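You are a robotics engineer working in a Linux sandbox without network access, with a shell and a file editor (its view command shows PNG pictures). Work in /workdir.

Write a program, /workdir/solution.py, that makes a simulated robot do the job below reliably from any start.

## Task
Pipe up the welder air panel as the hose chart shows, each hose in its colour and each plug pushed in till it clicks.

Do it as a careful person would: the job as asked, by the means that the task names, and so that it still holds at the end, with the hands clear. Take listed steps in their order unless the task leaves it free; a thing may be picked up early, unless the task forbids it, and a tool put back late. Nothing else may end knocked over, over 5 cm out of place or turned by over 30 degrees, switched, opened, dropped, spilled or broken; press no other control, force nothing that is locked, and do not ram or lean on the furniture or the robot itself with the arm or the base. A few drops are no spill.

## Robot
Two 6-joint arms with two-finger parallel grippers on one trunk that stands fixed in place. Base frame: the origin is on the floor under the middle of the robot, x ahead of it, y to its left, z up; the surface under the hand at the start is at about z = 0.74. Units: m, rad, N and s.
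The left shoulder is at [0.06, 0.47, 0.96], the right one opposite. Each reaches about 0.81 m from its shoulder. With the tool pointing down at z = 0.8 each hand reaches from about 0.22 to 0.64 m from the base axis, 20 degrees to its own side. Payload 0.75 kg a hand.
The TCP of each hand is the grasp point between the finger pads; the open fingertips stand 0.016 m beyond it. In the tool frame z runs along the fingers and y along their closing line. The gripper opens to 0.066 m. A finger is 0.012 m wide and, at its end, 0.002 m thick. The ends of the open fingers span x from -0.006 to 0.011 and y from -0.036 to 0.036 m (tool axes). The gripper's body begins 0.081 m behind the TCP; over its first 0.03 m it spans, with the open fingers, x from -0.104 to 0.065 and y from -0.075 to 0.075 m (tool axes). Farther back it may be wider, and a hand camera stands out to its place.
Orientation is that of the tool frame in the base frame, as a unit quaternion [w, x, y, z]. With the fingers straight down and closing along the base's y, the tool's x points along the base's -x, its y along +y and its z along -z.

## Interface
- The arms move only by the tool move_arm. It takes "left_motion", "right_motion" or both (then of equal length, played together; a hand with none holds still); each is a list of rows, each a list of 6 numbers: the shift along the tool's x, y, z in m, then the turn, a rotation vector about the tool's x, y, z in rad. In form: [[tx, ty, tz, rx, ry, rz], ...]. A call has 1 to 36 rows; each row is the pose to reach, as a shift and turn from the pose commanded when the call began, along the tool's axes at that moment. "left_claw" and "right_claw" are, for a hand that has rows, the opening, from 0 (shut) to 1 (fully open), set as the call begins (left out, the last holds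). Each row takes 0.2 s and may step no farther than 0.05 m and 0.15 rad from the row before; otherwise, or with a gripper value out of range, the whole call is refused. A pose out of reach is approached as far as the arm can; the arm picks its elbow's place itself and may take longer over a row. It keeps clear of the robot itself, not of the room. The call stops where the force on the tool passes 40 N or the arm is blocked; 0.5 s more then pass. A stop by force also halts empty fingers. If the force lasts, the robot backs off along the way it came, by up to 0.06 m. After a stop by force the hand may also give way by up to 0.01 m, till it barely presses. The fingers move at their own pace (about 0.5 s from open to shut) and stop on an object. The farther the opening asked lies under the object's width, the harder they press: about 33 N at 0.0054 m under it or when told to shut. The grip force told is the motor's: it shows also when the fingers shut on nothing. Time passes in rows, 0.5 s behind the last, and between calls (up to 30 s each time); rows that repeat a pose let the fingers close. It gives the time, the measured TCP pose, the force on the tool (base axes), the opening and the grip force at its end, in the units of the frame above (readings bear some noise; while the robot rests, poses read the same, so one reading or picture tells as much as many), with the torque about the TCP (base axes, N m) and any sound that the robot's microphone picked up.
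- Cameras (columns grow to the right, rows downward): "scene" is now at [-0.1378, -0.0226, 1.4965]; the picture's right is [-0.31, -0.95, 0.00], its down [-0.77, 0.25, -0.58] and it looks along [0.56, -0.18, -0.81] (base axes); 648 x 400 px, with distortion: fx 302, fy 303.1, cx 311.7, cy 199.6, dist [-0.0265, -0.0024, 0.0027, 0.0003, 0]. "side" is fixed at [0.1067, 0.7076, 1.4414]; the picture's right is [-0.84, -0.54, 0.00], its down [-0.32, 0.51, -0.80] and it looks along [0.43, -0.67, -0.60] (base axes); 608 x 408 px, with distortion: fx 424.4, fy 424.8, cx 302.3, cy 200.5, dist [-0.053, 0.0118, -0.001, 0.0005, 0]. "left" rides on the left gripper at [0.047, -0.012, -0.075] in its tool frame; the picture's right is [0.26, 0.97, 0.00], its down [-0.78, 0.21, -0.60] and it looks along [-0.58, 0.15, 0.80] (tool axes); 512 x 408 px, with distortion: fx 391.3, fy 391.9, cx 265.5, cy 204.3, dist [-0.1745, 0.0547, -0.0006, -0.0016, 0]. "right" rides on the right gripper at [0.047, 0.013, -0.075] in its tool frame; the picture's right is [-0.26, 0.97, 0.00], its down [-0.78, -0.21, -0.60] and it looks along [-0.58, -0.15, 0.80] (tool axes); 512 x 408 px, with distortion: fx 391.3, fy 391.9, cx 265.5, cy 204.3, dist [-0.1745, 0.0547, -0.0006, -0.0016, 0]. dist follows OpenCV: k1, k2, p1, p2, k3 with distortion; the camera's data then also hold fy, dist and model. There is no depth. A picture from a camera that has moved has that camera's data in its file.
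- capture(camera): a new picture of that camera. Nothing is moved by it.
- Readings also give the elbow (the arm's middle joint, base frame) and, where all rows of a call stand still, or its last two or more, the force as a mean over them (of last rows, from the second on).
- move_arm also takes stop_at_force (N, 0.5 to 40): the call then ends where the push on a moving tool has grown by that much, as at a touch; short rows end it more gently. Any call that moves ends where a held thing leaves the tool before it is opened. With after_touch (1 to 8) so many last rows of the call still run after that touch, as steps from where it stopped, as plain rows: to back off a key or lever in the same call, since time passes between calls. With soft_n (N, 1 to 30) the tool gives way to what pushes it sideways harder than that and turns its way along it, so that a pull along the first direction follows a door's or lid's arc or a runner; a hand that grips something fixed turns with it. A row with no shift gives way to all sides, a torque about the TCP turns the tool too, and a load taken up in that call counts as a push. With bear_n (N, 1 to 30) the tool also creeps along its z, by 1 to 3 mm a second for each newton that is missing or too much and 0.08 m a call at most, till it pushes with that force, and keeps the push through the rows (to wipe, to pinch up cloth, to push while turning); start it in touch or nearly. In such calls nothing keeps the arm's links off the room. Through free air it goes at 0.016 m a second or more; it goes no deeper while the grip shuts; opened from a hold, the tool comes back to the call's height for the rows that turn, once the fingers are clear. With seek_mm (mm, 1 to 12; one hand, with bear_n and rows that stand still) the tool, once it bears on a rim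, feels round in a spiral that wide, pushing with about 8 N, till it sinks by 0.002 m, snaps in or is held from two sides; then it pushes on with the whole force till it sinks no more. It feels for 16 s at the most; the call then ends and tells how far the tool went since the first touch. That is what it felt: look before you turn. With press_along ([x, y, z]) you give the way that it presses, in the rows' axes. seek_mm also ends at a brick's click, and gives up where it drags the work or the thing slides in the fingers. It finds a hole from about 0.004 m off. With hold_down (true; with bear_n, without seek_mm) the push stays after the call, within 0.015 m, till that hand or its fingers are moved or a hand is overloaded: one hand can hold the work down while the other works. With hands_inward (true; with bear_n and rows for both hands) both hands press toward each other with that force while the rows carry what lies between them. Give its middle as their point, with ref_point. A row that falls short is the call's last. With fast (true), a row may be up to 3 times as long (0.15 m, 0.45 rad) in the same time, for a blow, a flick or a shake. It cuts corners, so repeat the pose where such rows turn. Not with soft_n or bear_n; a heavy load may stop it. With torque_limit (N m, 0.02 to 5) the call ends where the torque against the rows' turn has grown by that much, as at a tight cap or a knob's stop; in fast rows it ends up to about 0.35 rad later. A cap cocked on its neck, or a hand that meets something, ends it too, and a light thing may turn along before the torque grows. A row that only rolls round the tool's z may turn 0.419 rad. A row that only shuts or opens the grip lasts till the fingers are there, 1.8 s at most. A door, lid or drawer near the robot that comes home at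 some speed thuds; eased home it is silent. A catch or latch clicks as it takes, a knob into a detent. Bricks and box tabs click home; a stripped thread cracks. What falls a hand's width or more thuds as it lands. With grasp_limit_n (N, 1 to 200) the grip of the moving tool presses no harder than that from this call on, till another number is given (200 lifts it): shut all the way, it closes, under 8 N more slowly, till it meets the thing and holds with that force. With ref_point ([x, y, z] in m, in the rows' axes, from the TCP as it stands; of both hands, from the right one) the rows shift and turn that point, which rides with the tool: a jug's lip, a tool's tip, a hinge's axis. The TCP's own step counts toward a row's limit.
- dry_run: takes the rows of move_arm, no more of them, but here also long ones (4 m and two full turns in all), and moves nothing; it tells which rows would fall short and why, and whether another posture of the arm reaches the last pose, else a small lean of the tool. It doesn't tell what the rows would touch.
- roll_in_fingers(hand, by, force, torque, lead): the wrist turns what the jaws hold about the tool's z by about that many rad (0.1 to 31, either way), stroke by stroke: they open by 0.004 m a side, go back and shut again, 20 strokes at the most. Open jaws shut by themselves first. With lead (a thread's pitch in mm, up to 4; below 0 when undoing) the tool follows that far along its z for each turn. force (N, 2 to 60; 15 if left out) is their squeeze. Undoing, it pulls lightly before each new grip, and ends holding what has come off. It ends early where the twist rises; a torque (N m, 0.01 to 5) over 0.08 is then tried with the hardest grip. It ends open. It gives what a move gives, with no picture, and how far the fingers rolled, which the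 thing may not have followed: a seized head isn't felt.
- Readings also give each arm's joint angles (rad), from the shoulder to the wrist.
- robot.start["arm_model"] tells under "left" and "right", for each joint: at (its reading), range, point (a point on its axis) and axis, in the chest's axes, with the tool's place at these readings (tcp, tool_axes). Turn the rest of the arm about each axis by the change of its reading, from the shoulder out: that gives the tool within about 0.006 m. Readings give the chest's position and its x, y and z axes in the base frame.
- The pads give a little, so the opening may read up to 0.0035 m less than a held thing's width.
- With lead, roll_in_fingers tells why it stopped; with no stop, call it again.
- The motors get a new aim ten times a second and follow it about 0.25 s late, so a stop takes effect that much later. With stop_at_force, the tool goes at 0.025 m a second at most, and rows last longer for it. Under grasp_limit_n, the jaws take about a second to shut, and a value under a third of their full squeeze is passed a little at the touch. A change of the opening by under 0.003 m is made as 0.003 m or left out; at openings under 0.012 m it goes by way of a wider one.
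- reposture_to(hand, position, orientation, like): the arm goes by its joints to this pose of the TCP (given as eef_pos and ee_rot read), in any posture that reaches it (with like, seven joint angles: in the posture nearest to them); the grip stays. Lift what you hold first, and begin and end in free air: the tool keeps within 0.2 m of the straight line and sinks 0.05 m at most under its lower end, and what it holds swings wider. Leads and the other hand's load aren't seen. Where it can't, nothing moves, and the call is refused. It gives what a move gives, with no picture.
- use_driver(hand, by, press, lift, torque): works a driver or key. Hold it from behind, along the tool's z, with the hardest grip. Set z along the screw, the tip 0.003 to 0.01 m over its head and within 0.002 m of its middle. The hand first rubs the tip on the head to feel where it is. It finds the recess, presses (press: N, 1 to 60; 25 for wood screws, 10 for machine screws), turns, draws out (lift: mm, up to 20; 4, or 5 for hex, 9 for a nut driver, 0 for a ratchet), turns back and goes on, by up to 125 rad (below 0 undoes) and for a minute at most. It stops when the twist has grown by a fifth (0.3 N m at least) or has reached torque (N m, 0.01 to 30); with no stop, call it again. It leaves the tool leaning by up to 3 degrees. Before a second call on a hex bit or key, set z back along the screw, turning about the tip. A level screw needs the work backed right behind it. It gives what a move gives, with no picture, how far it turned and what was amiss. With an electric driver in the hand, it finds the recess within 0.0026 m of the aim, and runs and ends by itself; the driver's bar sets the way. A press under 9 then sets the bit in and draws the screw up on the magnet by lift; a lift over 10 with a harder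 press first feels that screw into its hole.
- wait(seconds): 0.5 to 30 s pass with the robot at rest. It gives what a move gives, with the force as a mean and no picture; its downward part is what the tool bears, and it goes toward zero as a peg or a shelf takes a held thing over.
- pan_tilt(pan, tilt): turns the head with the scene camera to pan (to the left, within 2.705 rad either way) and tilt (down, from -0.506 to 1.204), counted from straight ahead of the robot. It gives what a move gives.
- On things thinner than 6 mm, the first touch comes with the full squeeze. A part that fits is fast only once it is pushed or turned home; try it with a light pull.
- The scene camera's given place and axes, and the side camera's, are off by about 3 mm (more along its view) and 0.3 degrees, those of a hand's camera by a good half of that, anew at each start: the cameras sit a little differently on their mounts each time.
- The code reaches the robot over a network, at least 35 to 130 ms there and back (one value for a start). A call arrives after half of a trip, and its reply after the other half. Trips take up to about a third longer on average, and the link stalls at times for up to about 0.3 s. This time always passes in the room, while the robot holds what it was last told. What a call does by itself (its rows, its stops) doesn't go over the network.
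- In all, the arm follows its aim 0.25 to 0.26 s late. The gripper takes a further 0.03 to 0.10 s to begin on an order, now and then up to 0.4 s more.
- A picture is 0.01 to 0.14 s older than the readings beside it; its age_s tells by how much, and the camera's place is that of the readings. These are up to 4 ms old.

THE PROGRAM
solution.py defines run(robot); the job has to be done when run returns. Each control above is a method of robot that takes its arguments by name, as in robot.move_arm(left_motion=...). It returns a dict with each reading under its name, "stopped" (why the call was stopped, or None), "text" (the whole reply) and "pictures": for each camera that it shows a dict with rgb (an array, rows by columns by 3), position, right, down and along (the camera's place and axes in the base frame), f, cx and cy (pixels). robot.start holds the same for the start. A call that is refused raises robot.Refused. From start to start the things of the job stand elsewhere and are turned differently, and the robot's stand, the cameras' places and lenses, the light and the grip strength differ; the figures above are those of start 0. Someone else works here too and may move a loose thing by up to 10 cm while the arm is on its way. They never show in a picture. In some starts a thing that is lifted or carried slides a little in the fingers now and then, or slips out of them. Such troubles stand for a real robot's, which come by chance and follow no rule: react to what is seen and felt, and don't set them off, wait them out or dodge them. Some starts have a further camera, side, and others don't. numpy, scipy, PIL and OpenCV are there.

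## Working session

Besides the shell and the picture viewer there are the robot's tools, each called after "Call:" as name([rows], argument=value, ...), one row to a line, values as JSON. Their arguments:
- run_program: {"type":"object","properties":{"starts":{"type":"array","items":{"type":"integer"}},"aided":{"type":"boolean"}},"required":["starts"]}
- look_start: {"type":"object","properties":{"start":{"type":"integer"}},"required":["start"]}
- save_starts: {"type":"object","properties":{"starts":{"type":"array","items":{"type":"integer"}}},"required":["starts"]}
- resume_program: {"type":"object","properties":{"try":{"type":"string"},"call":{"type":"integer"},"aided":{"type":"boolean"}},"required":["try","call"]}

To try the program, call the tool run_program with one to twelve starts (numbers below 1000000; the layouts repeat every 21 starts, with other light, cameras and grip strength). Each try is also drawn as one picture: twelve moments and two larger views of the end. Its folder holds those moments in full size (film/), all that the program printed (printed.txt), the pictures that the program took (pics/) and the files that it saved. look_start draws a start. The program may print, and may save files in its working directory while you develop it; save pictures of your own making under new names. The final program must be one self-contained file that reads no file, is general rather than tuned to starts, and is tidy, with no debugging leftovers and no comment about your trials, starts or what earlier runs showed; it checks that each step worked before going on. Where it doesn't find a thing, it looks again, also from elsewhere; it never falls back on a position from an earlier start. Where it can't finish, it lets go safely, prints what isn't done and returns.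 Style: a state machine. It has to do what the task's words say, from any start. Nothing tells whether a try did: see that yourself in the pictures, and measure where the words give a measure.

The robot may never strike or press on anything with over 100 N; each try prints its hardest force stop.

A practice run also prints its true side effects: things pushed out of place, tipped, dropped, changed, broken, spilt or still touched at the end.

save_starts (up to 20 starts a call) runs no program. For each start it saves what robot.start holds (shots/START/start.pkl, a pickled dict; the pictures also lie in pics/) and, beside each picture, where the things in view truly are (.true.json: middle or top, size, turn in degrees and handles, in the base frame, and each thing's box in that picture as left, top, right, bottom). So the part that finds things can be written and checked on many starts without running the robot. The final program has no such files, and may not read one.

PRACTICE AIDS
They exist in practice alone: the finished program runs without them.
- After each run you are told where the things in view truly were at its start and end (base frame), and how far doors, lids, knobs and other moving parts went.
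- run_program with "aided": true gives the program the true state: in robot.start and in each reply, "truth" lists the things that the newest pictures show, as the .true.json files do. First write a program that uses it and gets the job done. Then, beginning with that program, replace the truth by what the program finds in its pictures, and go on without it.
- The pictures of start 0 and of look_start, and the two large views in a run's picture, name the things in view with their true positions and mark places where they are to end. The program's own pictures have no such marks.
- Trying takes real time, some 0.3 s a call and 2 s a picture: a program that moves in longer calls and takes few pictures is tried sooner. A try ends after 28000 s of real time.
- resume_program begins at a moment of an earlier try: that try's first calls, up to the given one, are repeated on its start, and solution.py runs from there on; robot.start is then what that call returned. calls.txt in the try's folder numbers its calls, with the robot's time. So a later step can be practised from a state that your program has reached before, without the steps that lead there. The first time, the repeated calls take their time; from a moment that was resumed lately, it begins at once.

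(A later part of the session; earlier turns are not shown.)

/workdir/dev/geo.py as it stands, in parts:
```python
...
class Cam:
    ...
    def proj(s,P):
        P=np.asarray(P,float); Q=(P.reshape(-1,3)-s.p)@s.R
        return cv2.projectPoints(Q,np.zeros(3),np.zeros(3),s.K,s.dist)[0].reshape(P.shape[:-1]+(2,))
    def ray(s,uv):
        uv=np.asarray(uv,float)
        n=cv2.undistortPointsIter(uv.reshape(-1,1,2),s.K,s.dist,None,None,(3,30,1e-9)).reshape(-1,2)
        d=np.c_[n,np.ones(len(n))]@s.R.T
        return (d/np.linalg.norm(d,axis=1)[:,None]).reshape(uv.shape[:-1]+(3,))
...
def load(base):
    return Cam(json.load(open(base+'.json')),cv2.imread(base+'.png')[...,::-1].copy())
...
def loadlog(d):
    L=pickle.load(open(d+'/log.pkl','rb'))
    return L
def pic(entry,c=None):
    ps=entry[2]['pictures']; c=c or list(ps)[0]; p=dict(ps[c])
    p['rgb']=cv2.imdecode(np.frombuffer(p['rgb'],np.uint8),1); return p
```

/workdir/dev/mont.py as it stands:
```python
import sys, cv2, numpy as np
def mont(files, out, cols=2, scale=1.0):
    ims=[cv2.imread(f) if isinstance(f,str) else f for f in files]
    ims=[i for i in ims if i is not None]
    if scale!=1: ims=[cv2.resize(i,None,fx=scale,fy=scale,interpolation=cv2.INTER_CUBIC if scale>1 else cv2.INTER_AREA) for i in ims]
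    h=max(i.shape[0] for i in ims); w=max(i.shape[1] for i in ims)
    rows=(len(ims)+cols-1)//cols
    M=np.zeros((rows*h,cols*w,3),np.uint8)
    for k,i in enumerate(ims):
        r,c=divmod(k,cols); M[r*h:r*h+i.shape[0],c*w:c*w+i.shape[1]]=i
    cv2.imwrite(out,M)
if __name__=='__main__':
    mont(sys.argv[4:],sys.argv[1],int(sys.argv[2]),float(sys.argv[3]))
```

```bash
cd /workdir; cat > dev/g2.py <<'E'
import sys; sys.path.insert(0,'dev')
from geo import *
from scipy.optimize import least_squares
from scipy import ndimage as ndi
np.set_printoptions(precision=4,suppress=True,linewidth=170)
def ys(a,b):
    st=[a,b,a,a,b,b,a,a,a,b,b,a,a,b,a]; y=np.r_[0,np.cumsum(st)]; return y.mean()-y
def ports(p):
    x,y,yaw,z,a,b=p[:6]; u=ys(a,b)
    return np.c_[x-np.sin(yaw)*u,y+np.cos(yaw)*u,np.full(16,z)]
def ring_edges(rgb):
    f=rgb.astype(np.float32)
    raw=(f[...,2]-0.5*(f[...,0]+f[...,1]))
    b=raw/(f.sum(2)/3+20)
    m=(cv2.GaussianBlur(b,(0,0),0.8)>0.3).astype(np.uint8)
    cs,h=cv2.findContours(m,cv2.RETR_CCOMP,cv2.CHAIN_APPROX_NONE)
    out=[]
    for i,c in enumerate(cs):
        if h[0][i][3]<0 and h[0][i][2]>=0 and len(c)>25:
            e=cv2.fitEllipse(c); a=cv2.contourArea(c)
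            if abs(a/(np.pi*e[1][0]*e[1][1]/4)-1)>0.03: continue
            t=np.linspace(0,2*np.pi,48,endpoint=False); ca,sa=np.cos(np.radians(e[2])),np.sin(np.radians(e[2]))
            d=np.c_[e[1][0]/2*np.cos(t),e[1][1]/2*np.sin(t)]@np.array([[ca,sa],[-sa,ca]])
            n=d/np.linalg.norm(d,axis=1)[:,None]; s=np.arange(-2.5,3.51,0.25)
            P=np.array(e[0])+d[:,None]+s[None,:,None]*n[:,None]
            v=ndi.map_coordinates(raw,[P[...,1],P[...,0]],order=1)
            hi=np.median(v[:,:3]); lo=v[:,-2:].mean(1)
            w=np.clip((v-lo[:,None])/(hi-lo[:,None]),-.2,1.2)
            off=s[0]-0.125+w.sum(1)*0.25
            E=np.array(e[0])+d+off[:,None]*n
            ok=np.abs(off-np.median(off))<1
            if ok.mean()>0.9: out.append(E[ok])
    return out
def moved(cam,v):
    import copy
    c=copy.copy(cam); c.p=cam.p+v[:3]; c.R=Rot.from_rotvec(v[3:6]).as_matrix()@cam.R; return c
def box(t):
    yaw=np.radians(t['yaw']+90); a=np.array([np.cos(yaw),np.sin(yaw),0]); b=np.array([-a[1],a[0],0])
    return np.array([np.array(t['centre'])+i*0.027*a+j*0.008*b+[0,0,k*0.008] for i in(-1,1) for j in (-1,1) for k in (-1,1)])
init={0:[0.5514,0.0051,-0.0101,0.792,0.042,0.054],1:[0.5494,-0.0013,0.0064,0.792,0.042,0.054],5:[0.5494,-0.0919,-0.0071,0.792,0.042,0.054]}
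def views(s,run='003'):
    L=loadlog(f'runs/{run}_start{s}'); V=[]; last=None
    for e in L:
        if e[0]=='move_arm': last=e[2]
        if e[0]=='capture' and e[1]['camera']!='scene':
            h=e[1]['camera']; cam=Cam(pic(e)); E=ring_edges(cam.rgb)
            if len(E)<2: continue
            P=ports(init[s]); C=np.array([x.mean(0) for x in E]); D=cam.ray(C)
            Q=cam.p+D*((P[0,0]-cam.p[0])/D[:,:1])
            best=min((np.sum(np.min(np.abs(Q[:,1:2]+dy-P[None,:,1]),1)**2)+0.01*dy*dy,dy) for dy in np.arange(-0.03,0.03,0.001))
            idx=np.argmin(np.abs(Q[:,1:2]+best[1]-P[None,:,1]),1)
            ok=np.abs(Q[:,2]-0.79)<0.03
            V.append(dict(h=h,cam=cam,E=[cam.ray(x)@cam.R for x,o in zip(E,ok) if o],idx=idx[ok],r=last,truth=e[2]['truth']))
    return V
def ringres(v,c,P,yaw,rad):
    n=np.array([np.cos(yaw),np.sin(yaw),0]); out=[]
    for E,i in zip(v['E'],v['idx']):
        D=E@c.R.T; t=((P[i]-c.p)@n)/(D@n); Q=c.p+D*t[:,None]
        out.append((np.linalg.norm(Q-P[i],axis=1)-rad)/t*390)
    return np.concatenate(out)
if __name__=='__main__':
  for s in (0,1,5):
    V=views(s); N=len(V)
    def f(x):
        P=ports(x); out=[]
        for k,v in enumerate(V):
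            d=x[8+6*k:14+6*k]; c=moved(v['cam'],d)
            out.append(ringres(v,c,P,x[2],x[6])/0.5); out.append(d[:3]/0.01)
            for t in v['truth']:
                if 'plug' in t['name'] and 'box' in t:
                    b=np.array(t['box'])
                    if b.min()<0 or b[2]>511 or b[3]>407: continue
                    u=c.proj(box(t)); out.append((np.r_[u.min(0),u.max(0)]-b)/1.5)
        return np.concatenate(out)
    r=least_squares(f,np.r_[init[s],0.01,0,np.zeros(6*N)],x_scale=0.01,loss='soft_l1',max_nfev=20)
    print(s,r.x[:7],np.sqrt(np.mean(r.fun**2)))
    for k,v in enumerate(V):
        d=r.x[8+6*k:14+6*k]; h=v['h']
        Rt=Rot.from_quat(np.roll(v['r'][h+'_ee_rot'],-1)).as_matrix()
        if s!=1: print(h[0],np.round(v['r'][h+'_eef_pos'],2),len(v['idx']),sum('box' in t and 'plug' in t['name'] for t in v['truth']),np.round(d[:3]*1000,1),np.round(np.degrees(d[3:]),1),'tool',np.round(np.degrees(Rt.T@d[3:]),1))
    pickle.dump((V,r.x),open(f'dev/ba{s}.pkl','wb'))
E
time python3 dev/g2.py
```

```text
0 [ 0.5543 -0.0072 -0.0091  0.7865  0.0429  0.0546  0.0107] 14.788093788239365
l [0.36 0.27 0.92] 5 0 [-5.1 -2.5 -6.7] [-0.   0.2 -0.1] tool [-0.   0.2  0.1]
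l [0.44 0.26 0.84] 4 0 [ 1.6  4.6 -7.9] [ 0.1  0.1 -0. ] tool [-0.1  0.1  0.1]
l [0.49 0.25 0.81] 2 0 [ 4.1  6.8 -7.7] [0.  0.1 0. ] tool [-0.   0.1  0. ]
l [0.49 0.15 0.81] 2 0 [ 2.3  4.3 -7.2] [ 0.   0.1 -0. ] tool [-0.   0.1  0. ]
l [0.4  0.15 0.85] 5 0 [-1.2  2.4 -9.7] [ 0.2  0.1 -0.2] tool [-0.1  0.   0.3]
l [0.4  0.15 0.85] 5 0 [-0.3  3.4 -8.4] [ 0.3  0.1 -0.1] tool [-0.1  0.2  0.1]
l [0.36 0.1  0.92] 6 0 [-4.4 -3.  -8.7] [ 0.3  0.2 -0.4] tool [-0.3  0.2  0.4]
l [0.42 0.05 0.83] 3 0 [-0.3  2.2 -9.6] [ 0.1  0.1 -0.1] tool [-0.1  0.1  0.1]
l [0.49 0.05 0.81] 2 0 [ 1.3  2.4 -8.3] [0.1 0.1 0. ] tool [-0.1  0.1  0. ]
l [ 0.49 -0.02  0.81] 2 0 [ 0.7 -0.9 -8.5] [ 0.1  0.1 -0. ] tool [-0.   0.1  0.1]
l [ 0.4  -0.02  0.84] 4 0 [-2.6 -4.9 -8.1] [ 0.2  0.1 -0.2] tool [-0.2  0.1  0.2]
l [0.49 0.18 0.79] 2 0 [ 3.   4.8 -7.9] [0.1 0.1 0. ] tool [-0.1  0.1  0. ]
l [0.42 0.18 0.91] 2 0 [-4.9  1.7 -6.3] [0.  0.1 0. ] tool [-0.   0.1  0. ]
l [0.42 0.18 0.91] 2 0 [-3.   2.  -8.8] [ 0.2  0.1 -0.1] tool [-0.1  0.1  0.1]
r [ 0.36 -0.27  0.92] 3 0 [ 5.1  9.8 11. ] [ 0.  -0.2  0.2] tool [-0.  -0.2 -0.2]
r [ 0.44 -0.26  0.84] 3 0 [ 3.9 15.6  5.4] [-0.1 -0.1  0.3] tool [-0.  -0.1 -0.3]
r [ 0.49 -0.25  0.81] 2 0 [-0.9 15.9  2.6] [-0.  -0.   0.2] tool [-0.  -0.  -0.2]
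r [ 0.49 -0.15  0.81] 2 0 [ 1.8 17.1  3.3] [-0.1 -0.   0.2] tool [-0.  -0.  -0.2]
r [ 0.4  -0.15  0.85] 2 0 [  3.7 -14.6  13.2] [-0.3 -0.2 -0.1] tool [ 0.2 -0.3  0. ]
r [ 0.4  -0.15  0.85] 6 0 [-14.6 -20.3  12. ] [-0.3 -0.1  0.1] tool [ 0.3  0.1 -0.2]
r [ 0.36 -0.1   0.92] 3 0 [ 5.1 16.9 12.6] [ 0.2 -0.3  0.3] tool [-0.2 -0.3 -0.3]
r [ 0.42 -0.05  0.83] 5 0 [ -5.7 -18.   10.4] [-0.3 -0.2 -0.2] tool [ 0.3 -0.2  0.1]
r [ 0.49 -0.05  0.81] 2 0 [ 0.2 16.5  5.8] [-0.  -0.   0.2] tool [-0.1 -0.  -0.2]
r [0.49 0.02 0.81] 2 0 [ -1.2 -28.1   8.9] [-0.2 -0.1 -0.2] tool [ 0.3 -0.1  0.1]
r [0.4  0.02 0.84] 6 0 [ -8.8 -23.5  17.7] [-0.7 -0.2 -0.5] tool [ 0.7 -0.1  0.5]
r [ 0.49 -0.18  0.8 ] 2 0 [  7.5 -27.1  -0.6] [-0.1 -0.  -0.2] tool [ 0.2 -0.   0.1]
r [ 0.42 -0.18  0.91] 1 0 [10.9 13.1  9.3] [ 0.1 -0.2  0.2] tool [-0.2 -0.2 -0.1]
r [ 0.42 -0.18  0.91] 3 0 [-0.8 15.2  7.5] [ 0.  -0.1  0.4] tool [-0.1 -0.1 -0.4]
1 [0.5482 0.0047 0.0256 0.7906 0.0418 0.0537 0.0105] 0.9826177317656554
5 [ 0.549  -0.1005 -0.0225  0.7844  0.0434  0.0542  0.0109] 8.636443313499498
l [0.36 0.27 0.92] 2 0 [3.8 6.7 2.3] [ 0.3 -0.1 -0.1] tool [-0.3 -0.1  0.1]
l [0.44 0.27 0.84] 2 0 [ 1.3 -4.7  0.1] [ 0.4 -0.  -0.3] tool [-0.3 -0.   0.4]
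l [0.49 0.25 0.81] 2 0 [ 5.8 -7.  -1.9] [ 0.5 -0.1 -0.4] tool [-0.3 -0.   0.6]
l [0.49 0.15 0.81] 2 0 [ 5.  -7.2 -0.2] [ 0.5 -0.1 -0.4] tool [-0.3 -0.1  0.6]
l [0.4  0.15 0.85] 3 0 [19.1 -2.1  4.5] [ 0.7 -0.3 -0.8] tool [-0.2 -0.6  0.9]
l [0.4  0.15 0.85] 5 0 [-5.6 -4.8  2. ] [ 1.9 -0.1 -1.3] tool [-1.3  0.8  1.7]
l [0.36 0.1  0.92] 4 0 [9.2 2.8 4.1] [ 1.1 -0.3 -1. ] tool [-1.1 -0.3  1. ]
l [0.42 0.05 0.83] 3 0 [ 7.9 -6.8  3.5] [ 0.8 -0.1 -0.6] tool [-0.6 -0.1  0.8]
l [0.49 0.05 0.81] 2 0 [ 7.6 -7.4 -1.1] [ 0.6 -0.1 -0.5] tool [-0.4 -0.1  0.7]
l [ 0.49 -0.03  0.84] 2 0 [  0.1   7.2 -17. ] [ 0.7  0.1 -0.4] tool [-0.4  0.1  0.7]
l [ 0.42 -0.03  0.87] 4 0 [ 4.4  8.2 -1.9] [ 1.7 -0.1 -1.3] tool [-1.5 -0.1  1.4]
l [0.5  0.18 0.79] 2 0 [11.8 -8.6 -2.6] [ 0.7 -0.1 -0.5] tool [-0.4 -0.1  0.7]
l [0.43 0.18 0.9 ] 3 0 [ 7.  -0.4  0.7] [ 0.8 -0.2 -0.8] tool [-0.4 -0.2  1. ]
r [ 0.36 -0.27  0.92] 6 0 [-4.4 12.2  1. ] [-1.9 -0.   2.3] tool [ 1.8 -0.  -2.3]
r [ 0.44 -0.27  0.84] 3 0 [-6.1 11.7 -0.4] [-0.8  0.   0.7] tool [ 0.6  0.  -0.9]
r [ 0.49 -0.25  0.81] 2 0 [-5.4 10.2 -3. ] [-0.6  0.   0.4] tool [ 0.3  0.  -0.6]
r [ 0.49 -0.15  0.81] 2 0 [-7.2 11.1 -1.3] [-0.5  0.   0.4] tool [ 0.2  0.  -0.5]
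r [ 0.4  -0.15  0.85] 6 0 [-17.4  30.4   8.3] [-1.6 -0.   0. ] tool [ 1.3 -0.8 -0.4]
r [ 0.4  -0.15  0.85] 6 0 [-11.2  13.    6. ] [-2.2 -0.1  2. ] tool [ 1.4  1.  -2.4]
r [ 0.36 -0.1   0.92] 5 0 [-14.4 -20.5  12.6] [-1.6 -0.1  0.6] tool [ 1.6 -0.1 -0.6]
r [ 0.42 -0.05  0.83] 4 0 [-3.3 17.2 -0.4] [-1.3 -0.   1. ] tool [ 1.  -0.  -1.4]
r [ 0.49 -0.05  0.81] 2 0 [ -3.5 -28.8  -1.9] [-0.6  0.   0. ] tool [ 0.5  0.  -0.3]
r [0.49 0.02 0.81] 2 0 [-0.3 12.3 -2.3] [-0.6  0.   0.4] tool [ 0.3  0.  -0.6]
r [0.41 0.02 0.84] 4 0 [ 2.6 16.3 -3.4] [-1.1  0.   1.1] tool [ 1.  -0.  -1.1]
r [ 0.5  -0.18  0.79] 2 0 [-1.8 10.2 -3.6] [-0.6  0.   0.4] tool [ 0.4  0.  -0.6]
r [ 0.42 -0.18  0.9 ] 3 0 [  3.2 -42.   -5.6] [-1.2 -0.1  0.6] tool [ 1.  -0.1 -1. ]
r [ 0.42 -0.18  0.91] 3 0 [ -7.7 -21.    8.9] [-1.7 -0.2  0.6] tool [ 1.4 -0.2 -1.1]
real	0m20.002s
user	0m30.170s
sys	0m0.168s
```

```bash
cd /workdir; python3 - <<'E'
import sys; sys.path.insert(0,'dev')
from geo import *
L=loadlog('runs/003_start0')
print(str(L[6][2]['truth'])[:700]); print(L[6][0], L[6][2]['text'])
print(str(L[0][2]['truth'])[:500])
print([len(e[2]['truth']) for e in L])
E
```

```text
[{'name': 'blue air hose', 'centre': [0.273, 0.181, 0.744], 'corners': [[0.357, 0.209, 0.748], [0.331, 0.249, 0.748], [0.203, 0.156, 0.743], [0.223, 0.127, 0.743]], 'top_z': 0.748}, {'name': 'blue hose plug', 'centre': [0.351, 0.263, 0.748], 'size': [0.016, 0.016, 0.054], 'yaw': -56.0, 'tilt': 90, 'foot_top_z': [0.74, 0.756]}, {'name': 'blue hose plug', 'centre': [0.378, 0.223, 0.748], 'size': [0.016, 0.016, 0.054], 'yaw': -56.0, 'tilt': 90, 'foot_top_z': [0.74, 0.756]}, {'name': 'red air hose', 'centre': [0.315, 0.291, 0.744], 'corners': [[0.406, 0.288, 0.748], [0.39, 0.333, 0.748], [0.242, 0.287, 0.743], [0.244, 0.258, 0.743]], 'top_z':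 0.748}, {'name': 'red hose plug', 'centre': [0.413, 0
capture taken
[{'name': 'blue air hose', 'centre': [0.273, 0.181, 0.744], 'corners': [[0.357, 0.209, 0.748], [0.331, 0.249, 0.748], [0.203, 0.156, 0.743], [0.223, 0.127, 0.743]], 'top_z': 0.748}, {'name': 'blue hose plug', 'centre': [0.351, 0.263, 0.748], 'size': [0.016, 0.016, 0.054], 'yaw': -56.0, 'tilt': 90, 'foot_top_z': [0.74, 0.756]}, {'name': 'blue hose plug', 'centre': [0.378, 0.223, 0.748], 'size': [0.016, 0.016, 0.054], 'yaw': -56.0, 'tilt': 90, 'foot_top_z': [0.74, 0.756]}, {'name': 'red air hose',
[16, 16, 16, 16, 16, 16, 16, 16, 16, 16, 16, 16, 16, 16, 16, 16, 16, 16, 16, 16, 16, 16, 16, 16, 16, 16, 16, 16, 16, 16, 16, 16, 16, 16, 16, 16, 16, 16, 16, 16, 16, 16, 16, 16, 16, 16, 16, 16, 16, 16, 16, 16, 16, 16, 16, 16, 16, 16, 16, 16, 16, 16, 16, 16, 16]
```

```bash
cd /workdir; cat > dev/g3.py <<'E'
import sys; sys.path.insert(0,'dev')
from g2 import *
J=[0,1,3,4,5,6]
def fk(m,q,full=False):
    R=np.eye(3); p=np.zeros(3); ax=[];pt=[]
    for j in J:
        a=np.array(m['axis'][j]); a=a/np.linalg.norm(a); c=np.array(m['point'][j])+[0,0,0.9602]
        ax.append(R@a); pt.append(R@c+p)
        Q=Rot.from_rotvec(a*(q[j]-m['at'][j])).as_matrix()
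        p=p+R@(c-Q@c); R=R@Q
    t=R@(np.array(m['tcp'])+[0,0,0.9602])+p; T=R@np.array(m['tool_axes']).T
    return (t,T,np.array(ax),np.array(pt)) if full else (t,T)
def assoc(s):
    L=loadlog(f'runs/003_start{s}'); V=[]; last=None; M=L[0][2]['arm_model']
    for e in L:
        if e[0]=='move_arm': last=e[2]
        if e[0]=='capture' and e[1]['camera']!='scene':
            h=e[1]['camera']; cam=Cam(pic(e)); E=[cam.ray(x)@cam.R for x in ring_edges(cam.rgb)]
            if len(E)<2: continue
            t,T,ax,pt=fk(M[h],last[h+'_joint angles'],True)
            V.append(dict(h=h,cam=cam,E=E,r=last,ax=ax,pt=pt,T=T,t=t,C=np.array([x.mean(0)/np.linalg.norm(x.mean(0)) for x in E])))
    P=ports(init[s])
    for h in ('left','right'):
        W=[v for v in V if v['h']==h]
        def match(v,w):
            D=(P-v['cam'].p)@v['cam'].R; D/=np.linalg.norm(D,axis=1)[:,None]
            C=v['C']@Rot.from_rotvec([w[0],w[1],0]).as_matrix().T
            d=np.linalg.norm(C[:,None]-D[None],axis=2); return d.argmin(1),d.min(1)
        g=np.radians(np.arange(-8,8.1,0.5))
        best=min((sum(np.minimum(match(v,(a,b))[1],0.04).sum() for v in W),a,b) for a in g for b in g)
        for v in W:
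            i,d=match(v,best[1:]); ok=d<0.08
            v['idx']=i[ok]; v['E']=[x for x,o in zip(v['E'],ok) if o]; v['w0']=v['cam'].R@np.r_[best[1:],0]
    return V
if __name__=='__main__':
  for s in (0,1,5):
    V=assoc(s)
    if s==0: print('fk err',np.round([1000*np.linalg.norm(v['t']-v['r'][v['h']+'_eef_pos']) for v in V],1))
    pg=np.array(init[s]+[0.0105])
    for it in range(3):
      for v in V:
        def f(d): return np.r_[ringres(v,moved(v['cam'],d),ports(pg),pg[2],pg[6])/0.3,d[:3]/0.02]
        r=least_squares(f,v.get('d',np.r_[0,0,0,v['w0']]),x_scale=0.01); v['d']=r.x; v['rms']=np.sqrt(np.mean(r.fun**2))*0.3
        v['sd']=np.sqrt(np.diag(np.linalg.inv(r.jac.T@r.jac)))
      def f(x):
        p=pg.copy(); p[5:7]=x; return np.concatenate([ringres(v,moved(v['cam'],v['d']),ports(p),p[2],p[6]) for v in V])
      pg[5:7]=least_squares(f,pg[5:7],x_scale=0.01).x
    print(s,pg)
    for v in V:
        d=v['d']; h=v['h']; dt=d[:3]+np.cross(d[3:],v['t']-v['cam'].p)
        if s!=1: print(h[0],np.round(v['r'][h+'_eef_pos'],2),len(v['idx']),'%.2f'%v['rms'],'tcp',np.round(dt*1000,1),np.round(np.degrees(d[3:]),1),'tool',np.round(np.degrees(v['T'].T@d[3:]),1),'sd',np.round(np.degrees(v['sd'][3:]),1))
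    pickle.dump((V,pg),open(f'dev/ba{s}.pkl','wb'))
E
time python3 dev/g3.py
```

```text
fk err [0.6 0.3 0.2 1.  0.6 0.5 0.7 0.3 0.4 0.7 0.9 0.5 0.8 0.6 0.4 0.6 0.3 0.9 0.7 0.7 0.9 0.7 0.6 0.9 0.8 0.6 0.5 0.4]
0 [ 0.5514  0.0051 -0.0101  0.792   0.042   0.0538  0.0107]
l [0.36 0.27 0.92] 5 0.20 tcp [ 7.1 11.2  8.9] [-0.9  4.5 -1.2] tool [0.9 4.5 1.2] sd [0.1 0.1 0.1]
l [0.44 0.26 0.84] 4 0.34 tcp [ 5.8 13.1  4.9] [ 0.1  5.  -0.5] tool [0.1 5.  0.4] sd [0.  0.1 0.1]
l [0.49 0.25 0.81] 2 0.36 tcp [ 4.3 15.7  2.3] [ 0.   4.8 -1.1] tool [0.4 4.8 1. ] sd [0.1 0.2 0.2]
l [0.49 0.15 0.81] 2 0.33 tcp [ 2.  15.8  1.4] [-0.1  3.8 -1.7] tool [0.9 3.8 1.4] sd [0.1 0.2 0.2]
l [0.4  0.15 0.85] 5 0.35 tcp [ 0.7 13.8  3.7] [ 0.2  3.5 -0.9] tool [-1.5  3.   1.5] sd [0.  0.2 0.1]
l [0.4  0.15 0.85] 5 0.28 tcp [ 4.7 13.2  3.8] [ 0.4  3.6 -0.4] tool [ 1.4  3.3 -0. ] sd [0.  0.2 0.1]
l [0.36 0.1  0.92] 6 0.25 tcp [ 3.3 12.6  4.8] [-0.2  3.4 -1.4] tool [0.3 3.4 1.4] sd [0.  0.1 0. ]
l [0.42 0.05 0.83] 3 0.26 tcp [ 3.7 15.2  5.1] [ 0.4  5.  -0.9] tool [-0.2  5.   1. ] sd [0.1 0.2 0.1]
l [0.49 0.05 0.81] 2 0.29 tcp [ 3.8 14.5  0.4] [ 0.4  4.6 -0.8] tool [-0.   4.6  0.9] sd [0.1 0.2 0.2]
l [ 0.49 -0.02  0.81] 2 0.33 tcp [ 1.7 14.1 -0.6] [ 0.4  4.  -2. ] tool [0.5 4.  2. ] sd [0.1 0.2 0.2]
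l [ 0.4  -0.02  0.84] 4 0.25 tcp [ 1.  13.8  5.4] [-0.1  3.9 -2.2] tool [0.1 3.9 2.3] sd [0.1 0.2 0.1]
l [0.49 0.18 0.79] 2 0.34 tcp [ 3.4 15.4  2.6] [ 0.3  5.5 -1. ] tool [0.2 5.5 1.1] sd [0.1 0.2 0.2]
l [0.42 0.18 0.91] 2 0.20 tcp [ 5.7 15.1  3.7] [-0.4  4.2 -1.3] tool [0.7 4.1 1.2] sd [0.3 0.2 0.3]
l [0.42 0.18 0.91] 2 0.22 tcp [4.1 8.8 2.4] [1.  3.6 0.2] tool [-1.   3.6  0.1] sd [0.2 0.2 0.2]
r [ 0.36 -0.27  0.92] 4 3.80 tcp [ 13.1 -84.7 -12.3] [ 6.4 -5.6 15.4] tool [ -6.4  -5.5 -15.4] sd [0.1 0.2 0.1]
r [ 0.44 -0.26  0.84] 3 5.56 tcp [ 20.8 -74.3  -6.5] [10.5 -3.9 27.4] tool [-18.4  -3.5 -22.9] sd [0.1 0.2 0.1]
r [ 0.49 -0.25  0.81] 1 0.39 tcp [-7.8 -5.9 13.3] [-18.8   2.4   6.1] tool [ 14.4   2.3 -13.6] sd [13.9  1.   0.5]
r [ 0.49 -0.15  0.81] 1 0.22 tcp [-11.8 -11.4  -3.9] [-18.  -1.   9.] tool [ 12.2  -0.9 -16. ] sd [13.4  1.3  0.5]
r [ 0.4  -0.15  0.85] 3 2.48 tcp [  7.    7.9 -14.3] [-6.4 -7.8 -2.7] tool [ 2.7 -9.8  2.2] sd [0.1 0.3 0.1]
r [ 0.4  -0.15  0.85] 6 7.36 tcp [ -22.8   93.6 -100.4] [-12.4 -33.2 -28.6] tool [ 33.5 -23.2  20.4] sd [0.2 0.7 0.1]
r [ 0.36 -0.1   0.92] 6 3.35 tcp [  7.4 -83.1  -9.7] [ 7.5 -6.2 14.3] tool [ -7.6  -6.2 -14.3] sd [0.  0.2 0. ]
r [ 0.42 -0.05  0.83] 4 3.18 tcp [-31.8 -30.4 -33.6] [ -1.4 -20.6   7.4] tool [ -0.9 -20.7  -7.4] sd [0.1 0.6 0.1]
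r [ 0.49 -0.05  0.81] 1 0.14 tcp [-8.3 -9.2  9.3] [-22.1  -2.1   6.6] tool [ 17.1  -2.1 -15.5] sd [15.8  1.2  0.7]
r [0.49 0.02 0.81] 2 0.27 tcp [ -4.6 -20.9  11.7] [-1.8 -2.7  4.6] tool [-0.4 -2.7 -5. ] sd [0.1 0.2 0.2]
r [0.4  0.02 0.84] 6 5.72 tcp [  3.  -23.7  -2.7] [-1.2 -5.   2.2] tool [ 1.2 -5.1 -2. ] sd [0.  0.2 0. ]
r [ 0.49 -0.18  0.8 ] 2 4.03 tcp [ 29.7 -17.7  10.1] [-1.1 22.6  5.7] tool [-1.5 22.5 -6. ] sd [0.1 0.1 0.1]
r [ 0.42 -0.18  0.91] 3 0.30 tcp [  2.  -25.5  12.9] [-0.9 -1.8  6.9] tool [-1.  -1.9 -6.8] sd [0.1 0.2 0.1]
r [ 0.42 -0.18  0.91] 4 4.45 tcp [  2.9 -29.7   2.7] [-1. -4.  7.] tool [-1.  -4.1 -6.9] sd [0.  0.2 0. ]Traceback (most recent call last):
  File "/workdir/dev/g3.py", line 43, in <module>
    r=least_squares(f,v.get('d',np.r_[0,0,0,v['w0']]),x_scale=0.01); v['d']=r.x; v['rms']=np.sqrt(np.mean(r.fun**2))*0.3
    return func(*args, **kwargs)
    vector_fun = VectorFunction(
        fun_wrapped,
    ...<6 lines>...
        workers=workers
    )
    self._update_fun()
    ~~~~~~~~~~~~~~~~^^
    self.f = self.fun_wrapped(xp_copy(self.x))
             ~~~~~~~~~~~~~~~~^^^^^^^^^^^^^^^^^
    return np.atleast_1d(self.fun(x))
                         ~~~~~~~~^^^
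    return self.f(x, *self.args, **self.kwargs)
           ~~~~~~^^^^^^^^^^^^^^^^^^^^^^^^^^^^^^
  File "/workdir/dev/g3.py", line 42, in f
    def f(d): return np.r_[ringres(v,moved(v['cam'],d),ports(pg),pg[2],pg[6])/0.3,d[:3]/0.02]
                           ~~~~~~~^^^^^^^^^^^^^^^^^^^^^^^^^^^^^^^^^^^^^^^^^^^
  File "/workdir/dev/g2.py", line 60, in ringres
    return np.concatenate(out)
           ~~~~~~~~~~~~~~^^^^^
ValueError: need at least one array to concatenate

real	0m2.627s
user	0m2.702s
sys	0m0.127s
```

```bash
cd /workdir; cat > dev/g4.py <<'E'
import sys; sys.path.insert(0,'dev')
from g3 import *
def tmoved(v,d):
    # d: tcp shift (base), rotation (tool axes)
    w=v['T']@d[3:6]; c=v['cam']; Q=Rot.from_rotvec(w).as_matrix()
    return moved(c,np.r_[v['t']+d[:3]+Q@(c.p-v['t'])-c.p,w])
def getviews(s):
    L=loadlog(f'runs/003_start{s}'); V=[]; last=None; M=L[0][2]['arm_model']
    for e in L:
        if e[0]=='move_arm': last=e[2]
        if e[0]=='capture' and e[1]['camera']!='scene':
            h=e[1]['camera']; cam=Cam(pic(e)); E=[cam.ray(x)@cam.R for x in ring_edges(cam.rgb)]
            E=[x for x in E if np.linalg.norm(x-x.mean(0),axis=1).max()>0.02]
            if len(E)<2: continue
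            t,T,ax,pt=fk(M[h],last[h+'_joint angles'],True)
            V.append(dict(h=h,cam=cam,E=E,r=last,ax=ax,pt=pt,T=T,t=t,C=np.array([x.mean(0)/np.linalg.norm(x.mean(0)) for x in E])))
    return V
def solve(v,pg,d0,sp,sr):
    P=ports(pg); c=tmoved(v,d0); D=v['C']@c.R.T; Q=c.p+D*((P[0,0]-c.p[0])/D[:,:1]); seen=set(); out=[]
    for dy in np.arange(-0.05,0.051,0.005):
        idx=tuple(np.argmin(np.abs(Q[:,1:2]+dy-P[None,:,1]),1))
        if idx in seen or len(set(idx))<len(idx): continue
        seen.add(idx); v['idx']=idx
        def f(d): return np.r_[ringres(v,tmoved(v,d),P,pg[2],pg[6])/0.6,(d-d0)[:3]/sp,(d-d0)[3:]/sr]
        r=least_squares(f,d0+np.r_[0,dy,0,0,0,0],x_scale=0.01,max_nfev=30); out.append((r.cost,idx,r.x,np.sqrt(np.mean(r.fun**2))*.6))
    out.sort(key=lambda t:t[0]); _,v['idx'],v['d'],v['rms']=out[0]
if __name__=='__main__':
  for s in (0,1,5):
    V=getviews(s); pg=np.array(init[s]+[0.0107])
    for h in ('left','right'):
        W=[v for v in V if v['h']==h]; b=max(W,key=lambda v:len(v['E'])); solve(b,pg,np.zeros(6),0.02,0.1); d0=b['d']
        for v in W: solve(v,pg,d0,0.006,0.03)
    for v in V:
        d=v['d']; h=v['h']
        if s!=0 or h=='right': print(s,h[0],np.round(v['r'][h+'_eef_pos'],2),len(v['idx']),'%.2f'%v['rms'],'tcp',np.round(d[:3]*1000,1),'tool',np.round(np.degrees(d[3:]),1))
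    pickle.dump((V,pg),open(f'dev/ba{s}.pkl','wb'))
E
time python3 dev/g4.py
```

```text
Traceback (most recent call last):
  File "/workdir/dev/g4.py", line 32, in <module>
    for v in W: solve(v,pg,d0,0.006,0.03)
                ~~~~~^^^^^^^^^^^^^^^^^^^^
  File "/workdir/dev/g4.py", line 26, in solve
    out.sort(key=lambda t:t[0]); _,v['idx'],v['d'],v['rms']=out[0]
                                                            ~~~^^^
IndexError: list index out of range

real	0m1.260s
user	0m1.390s
sys	0m0.076s
```

```bash
cd /workdir; python3 - <<'E'
s=open('dev/g4.py').read()
s=s.replace("seen=set(); out=[]","seen=set(); out=[]\n    sz=np.array([np.linalg.norm(x-x.mean(0),axis=1).max() for x in v['E']])*np.linalg.norm(Q-c.p,axis=1); ok=sz>0.0075\n    v['E']=[x for x,o in zip(v['E'],ok) if o]; v['C']=v['C'][ok]; Q=Q[ok]")
open('dev/g4.py','w').write(s)
E
time python3 dev/g4.py
```

```text
0 r [ 0.36 -0.27  0.92] 4 0.32 tcp [ 6.7 11.4 11.8] tool [ 1.6 -1.3 -5.9]
0 r [ 0.44 -0.26  0.84] 3 0.48 tcp [ 0.1 19.4 14.2] tool [-1.3  1.5 -7.7]
0 r [ 0.49 -0.25  0.81] 2 0.57 tcp [-4.3 24.6 12. ] tool [-1.8  2.8 -7.6]
0 r [ 0.49 -0.15  0.81] 2 0.40 tcp [-5.4 25.1 10. ] tool [-1.6  0.1 -7.2]
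0 r [ 0.4  -0.15  0.85] 4 0.43 tcp [-4.2 20.2 13.2] tool [-2.8 -1.5 -7.3]
0 r [ 0.4  -0.15  0.85] 6 0.39 tcp [-4.7 20.2  6. ] tool [ 1.1 -3.1 -7.2]
0 r [ 0.36 -0.1   0.92] 6 0.28 tcp [ 1.6 17.   5.9] tool [ 0.6 -3.6 -5. ]
0 r [ 0.42 -0.05  0.83] 4 0.36 tcp [-2.6 22.6 11.8] tool [-1.  -1.8 -6. ]
0 r [ 0.49 -0.05  0.81] 2 0.35 tcp [-5.2 22.9 10.3] tool [-1.6 -1.5 -6.6]
0 r [0.49 0.02 0.81] 2 0.30 tcp [-4.5 21.2 11.8] tool [-0.4 -2.6 -5. ]
0 r [0.4  0.02 0.84] 6 0.29 tcp [-1.3 17.4  6.4] tool [ 0.2 -3.2 -3.7]
0 r [ 0.49 -0.18  0.8 ] 2 0.37 tcp [-7.1 26.3 10.4] tool [-1.   0.6 -6.7]
0 r [ 0.42 -0.18  0.91] 3 0.32 tcp [ 1.8 16.7 12.8] tool [-0.9 -1.9 -6.8]
0 r [ 0.42 -0.18  0.91] 4 0.32 tcp [ 0.6 18.9  8.3] tool [-0.2 -3.2 -6.4]
1 l [0.36 0.27 0.92] 5 0.18 tcp [ 3.4 -1.6 12.3] tool [0.6 2.8 1.4]
1 l [0.44 0.27 0.84] 3 0.33 tcp [-0.1 -1.6 10.3] tool [0.2 3.8 1.1]
1 l [0.49 0.25 0.81] 2 0.41 tcp [-1.9 -1.3  7.2] tool [0.  3.8 1. ]
1 l [0.49 0.15 0.81] 2 0.39 tcp [-1.8 -1.8  6.2] tool [0.  2.9 0.9]
1 l [0.4  0.15 0.85] 5 0.37 tcp [-3.7 -1.9 10.1] tool [-0.1  2.5  1.9]
1 l [0.4  0.15 0.85] 5 0.33 tcp [-4.1 -2.9  3.5] tool [-0.2 -0.4  0.9]
1 l [0.36 0.1  0.92] 6 0.31 tcp [ 0.2 -2.2  7.3] tool [0.6 1.2 1.4]
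1 l [0.42 0.05 0.83] 3 0.26 tcp [-0.6 -3.1  7.7] tool [0.2 1.9 0.8]
1 l [0.49 0.05 0.81] 2 0.25 tcp [-1.3 -1.1  5.9] tool [1.  2.  1.4]
1 l [ 0.49 -0.02  0.81] 3 0.35 tcp [-1.8 -1.4  5.5] tool [0.3 1.3 1.2]
1 l [ 0.41 -0.02  0.83] 4 0.25 tcp [-1.2 -2.3  6.3] tool [0.6 0.9 1.5]
1 l [0.49 0.18 0.79] 2 0.39 tcp [-3.7 -0.6  8. ] tool [1.2 4.  1.9]
1 l [0.42 0.18 0.91] 2 0.23 tcp [ 2.4 -0.4  9.8] tool [0.7 2.9 1.3]
1 l [0.42 0.18 0.91] 2 0.31 tcp [-1.2 -4.8  3.9] tool [-0.3  0.7  0.8]
1 r [ 0.36 -0.27  0.92] 3 0.31 tcp [12.  -5.9  9.7] tool [1.9 3.8 1.5]
1 r [ 0.44 -0.27  0.84] 2 0.38 tcp [ 8.  -4.8  8.5] tool [0.8 5.  0.5]
1 r [ 0.49 -0.25  0.81] 2 0.41 tcp [ 5.5 -3.7  5.5] tool [0.  4.1 0.1]
1 r [ 0.49 -0.15  0.82] 2 0.41 tcp [ 5.4 -3.6  5. ] tool [0.6 3.  0.3]
1 r [ 0.4  -0.15  0.85] 3 0.38 tcp [ 2.5 -8.1 11.9] tool [ 1.1  1.  -0.1]
1 r [ 0.4  -0.15  0.85] 5 0.39 tcp [ 4.5 -3.   2.7] tool [1.1 2.7 1.7]
1 r [ 0.36 -0.1   0.92] 5 0.29 tcp [ 9.5 -5.3  5.1] tool [2.6 1.7 1.9]
1 r [ 0.42 -0.05  0.83] 4 0.28 tcp [ 8.5 -3.8  5.1] tool [2.3 2.  1.6]
1 r [ 0.49 -0.05  0.81] 3 0.37 tcp [ 7.4 -2.7  2.9] tool [2.  1.7 1.4]
1 r [0.49 0.03 0.85] 2 0.32 tcp [ -0.9 -13.8 -17.9] tool [3.2 2.7 0.2]
1 r [0.44 0.03 0.88] 4 0.28 tcp [ 2.9 -9.2 -0. ] tool [2.1 0.5 2.3]
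1 r [ 0.45 -0.01  0.78] 3 0.32 tcp [11.1  1.  15.1] tool [0.6 1.3 1.7]
1 r [ 0.4  -0.01  0.89] 3 0.27 tcp [ 6.  -5.3  2. ] tool [2.4 0.4 2.3]
1 r [ 0.4  -0.01  0.89] 1 0.24 tcp [ 4.9 -8.5  2.9] tool [1.8 0.4 1.3]
5 l [0.36 0.27 0.92] 2 0.24 tcp [16.   8.1 12.5] tool [-4.6  2.1  3.1]
5 l [0.44 0.27 0.84] 2 0.42 tcp [ 8.5  0.3 10.7] tool [-3.   3.3  4.6]
5 l [0.49 0.25 0.81] 2 0.58 tcp [ 7.9 -1.5  8. ] tool [-1.5  4.1  5.3]
5 l [0.49 0.15 0.81] 2 0.56 tcp [ 7.3 -0.9  8.2] tool [-1.5  2.5  4.9]
5 l [0.4  0.15 0.85] 3 0.43 tcp [10.2  7.7 15.2] tool [-1.2 -0.7  5.3]
5 l [0.4  0.15 0.85] 5 0.62 tcp [3.1 1.  5.3] tool [-2.7  1.5  4.1]
5 l [0.36 0.1  0.92] 6 0.23 tcp [12.1  8.2  5.6] tool [-3.7 -0.9  2.7]
5 l [0.42 0.05 0.83] 3 0.41 tcp [ 9.5  2.7 12.1] tool [-2.4  1.5  3.8]
5 l [0.49 0.05 0.81] 2 0.47 tcp [ 6.  -0.4  7.7] tool [-2.3  0.6  3.8]
5 l [ 0.49 -0.03  0.84] 2 0.43 tcp [ -0.4   9.4 -11.5] tool [-5.3 -1.3  2.7]
5 l [ 0.42 -0.03  0.87] 4 0.54 tcp [ 1.5  8.5 -4. ] tool [-4.  -3.4 -0. ]
5 l [0.5  0.18 0.79] 2 0.63 tcp [ 4.5 -1.8  8.2] tool [0.1 3.1 6.1]
5 l [0.43 0.18 0.9 ] 3 0.35 tcp [15.5  3.1 10.5] tool [-2.1  1.3  4.5]
5 r [ 0.36 -0.27  0.92] 6 0.32 tcp [ 4.  13.5  8.3] tool [ 0.6  0.5 -4.1]
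5 r [ 0.44 -0.27  0.84] 3 0.35 tcp [ 0.7 15.6 10. ] tool [-0.1  2.3 -4.7]
5 r [ 0.49 -0.25  0.81] 2 0.36 tcp [-2.3 17.2  6.8] tool [-0.2  2.  -4.6]
5 r [ 0.49 -0.15  0.81] 2 0.30 tcp [-2.2 17.   5.7] tool [-0.4  0.9 -4.7]
5 r [ 0.4  -0.15  0.85] 6 0.37 tcp [-0.2 15.6  5.7] tool [-0.6 -0.3 -4.6]
5 r [ 0.4  -0.15  0.85] 6 0.31 tcp [-2.3 15.7  4.2] tool [ 0.3 -0.6 -4.6]
5 r [ 0.36 -0.1   0.92] 5 0.19 tcp [ 0.7 15.7  1.6] tool [ 0.3 -1.4 -3.8]
5 r [ 0.42 -0.05  0.83] 4 0.24 tcp [ 0.3 15.5  7.4] tool [-0.5  0.7 -4.5]
5 r [ 0.49 -0.05  0.81] 2 0.28 tcp [-1.6 15.8  5.4] tool [-0.8  0.7 -5. ]
5 r [0.49 0.02 0.81] 2 0.36 tcp [-0.7 15.6  6.3] tool [-0.1  1.  -4. ]
5 r [0.41 0.02 0.84] 4 0.27 tcp [ 1.3 14.7  4.5] tool [-0.  -0.  -3.7]
5 r [ 0.5  -0.18  0.79] 2 0.34 tcp [-3.4 16.3  6.1] tool [-1.3  1.5 -5.3]
5 r [ 0.42 -0.18  0.9 ] 3 0.34 tcp [ 1.2 15.9  6. ] tool [-0.  -0.1 -4.5]
5 r [ 0.42 -0.18  0.91] 3 0.48 tcp [ 1.2 16.7  6. ] tool [ 0.1 -0.1 -4.4]
real	0m3.807s
user	0m3.878s
sys	0m0.140s
```

```bash
cd /workdir; cat > dev/g5.py <<'E'
import sys; sys.path.insert(0,'dev')
from g4 import *
from mont import mont
ims=[]
for s in (0,1):
  V,pg=pickle.load(open(f'dev/ba{s}.pkl','rb'))
  T=[t for t in loadlog(f'runs/003_start{s}')[0][2]['truth'] if 'plug' in t['name']]
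  for k,v in enumerate(V):
    c=tmoved(v,v['d'])
    for t in T:
        yaw=np.radians(t['yaw']+90); a=np.array([np.cos(yaw),np.sin(yaw),0]); C=np.array(t['centre'])
        d=C-c.p; r=np.linalg.norm(d); u=c.proj(np.array([C-0.03*a,C+0.03*a]))
        if r>0.175 or d@c.R[:,2]<0.7*r or u.min()<0 or u[:,0].max()>511 or u[:,1].max()>407: continue
        b=np.cross(d,a); b/=np.linalg.norm(b)
        X,Y=np.meshgrid(np.arange(-45,45,0.2)*1e-3,np.arange(-18,18,0.2)*1e-3)
        uv=c.proj(C+X[...,None]*a+Y[...,None]*b).astype(np.float32)
        im=cv2.remap(c.rgb[...,::-1],uv[...,0],uv[...,1],cv2.INTER_CUBIC)
        for x in range(-40,41,10): cv2.line(im,(225+5*x,0),(225+5*x,12 if x else 30),(255,0,255),1)
        cv2.line(im,(0,90),(15,90),(255,0,255),1)
        cv2.putText(im,f'{s} {k} {r:.3f} {np.degrees(np.arccos(d@a/r)):.0f}',(5,175),0,0.5,(255,0,255)); ims.append(im)
print(len(ims)); mont(ims[:20],'dev/m1.png',4)
E
python3 dev/g5.py
```

```text
1
```

View /workdir/dev/m1.png

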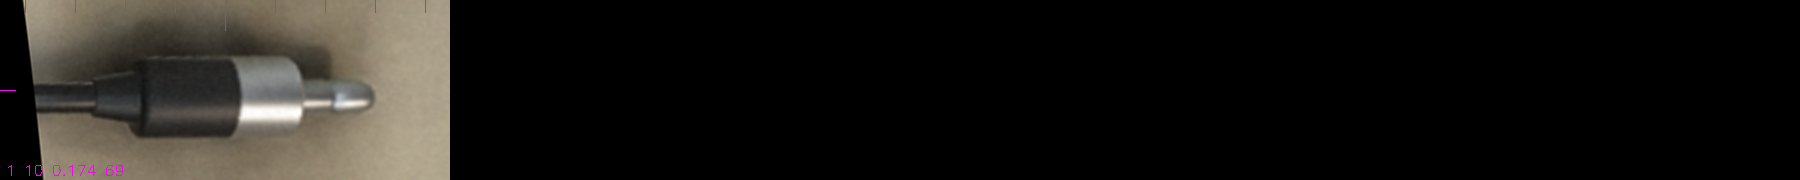

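```bash
cd /workdir; sed -i 's/r>0.175/r>0.235/; s/for s in (0,1):/for s in (0,1,5):/' dev/g5.py; python3 dev/g5.py
```

```text
37
```

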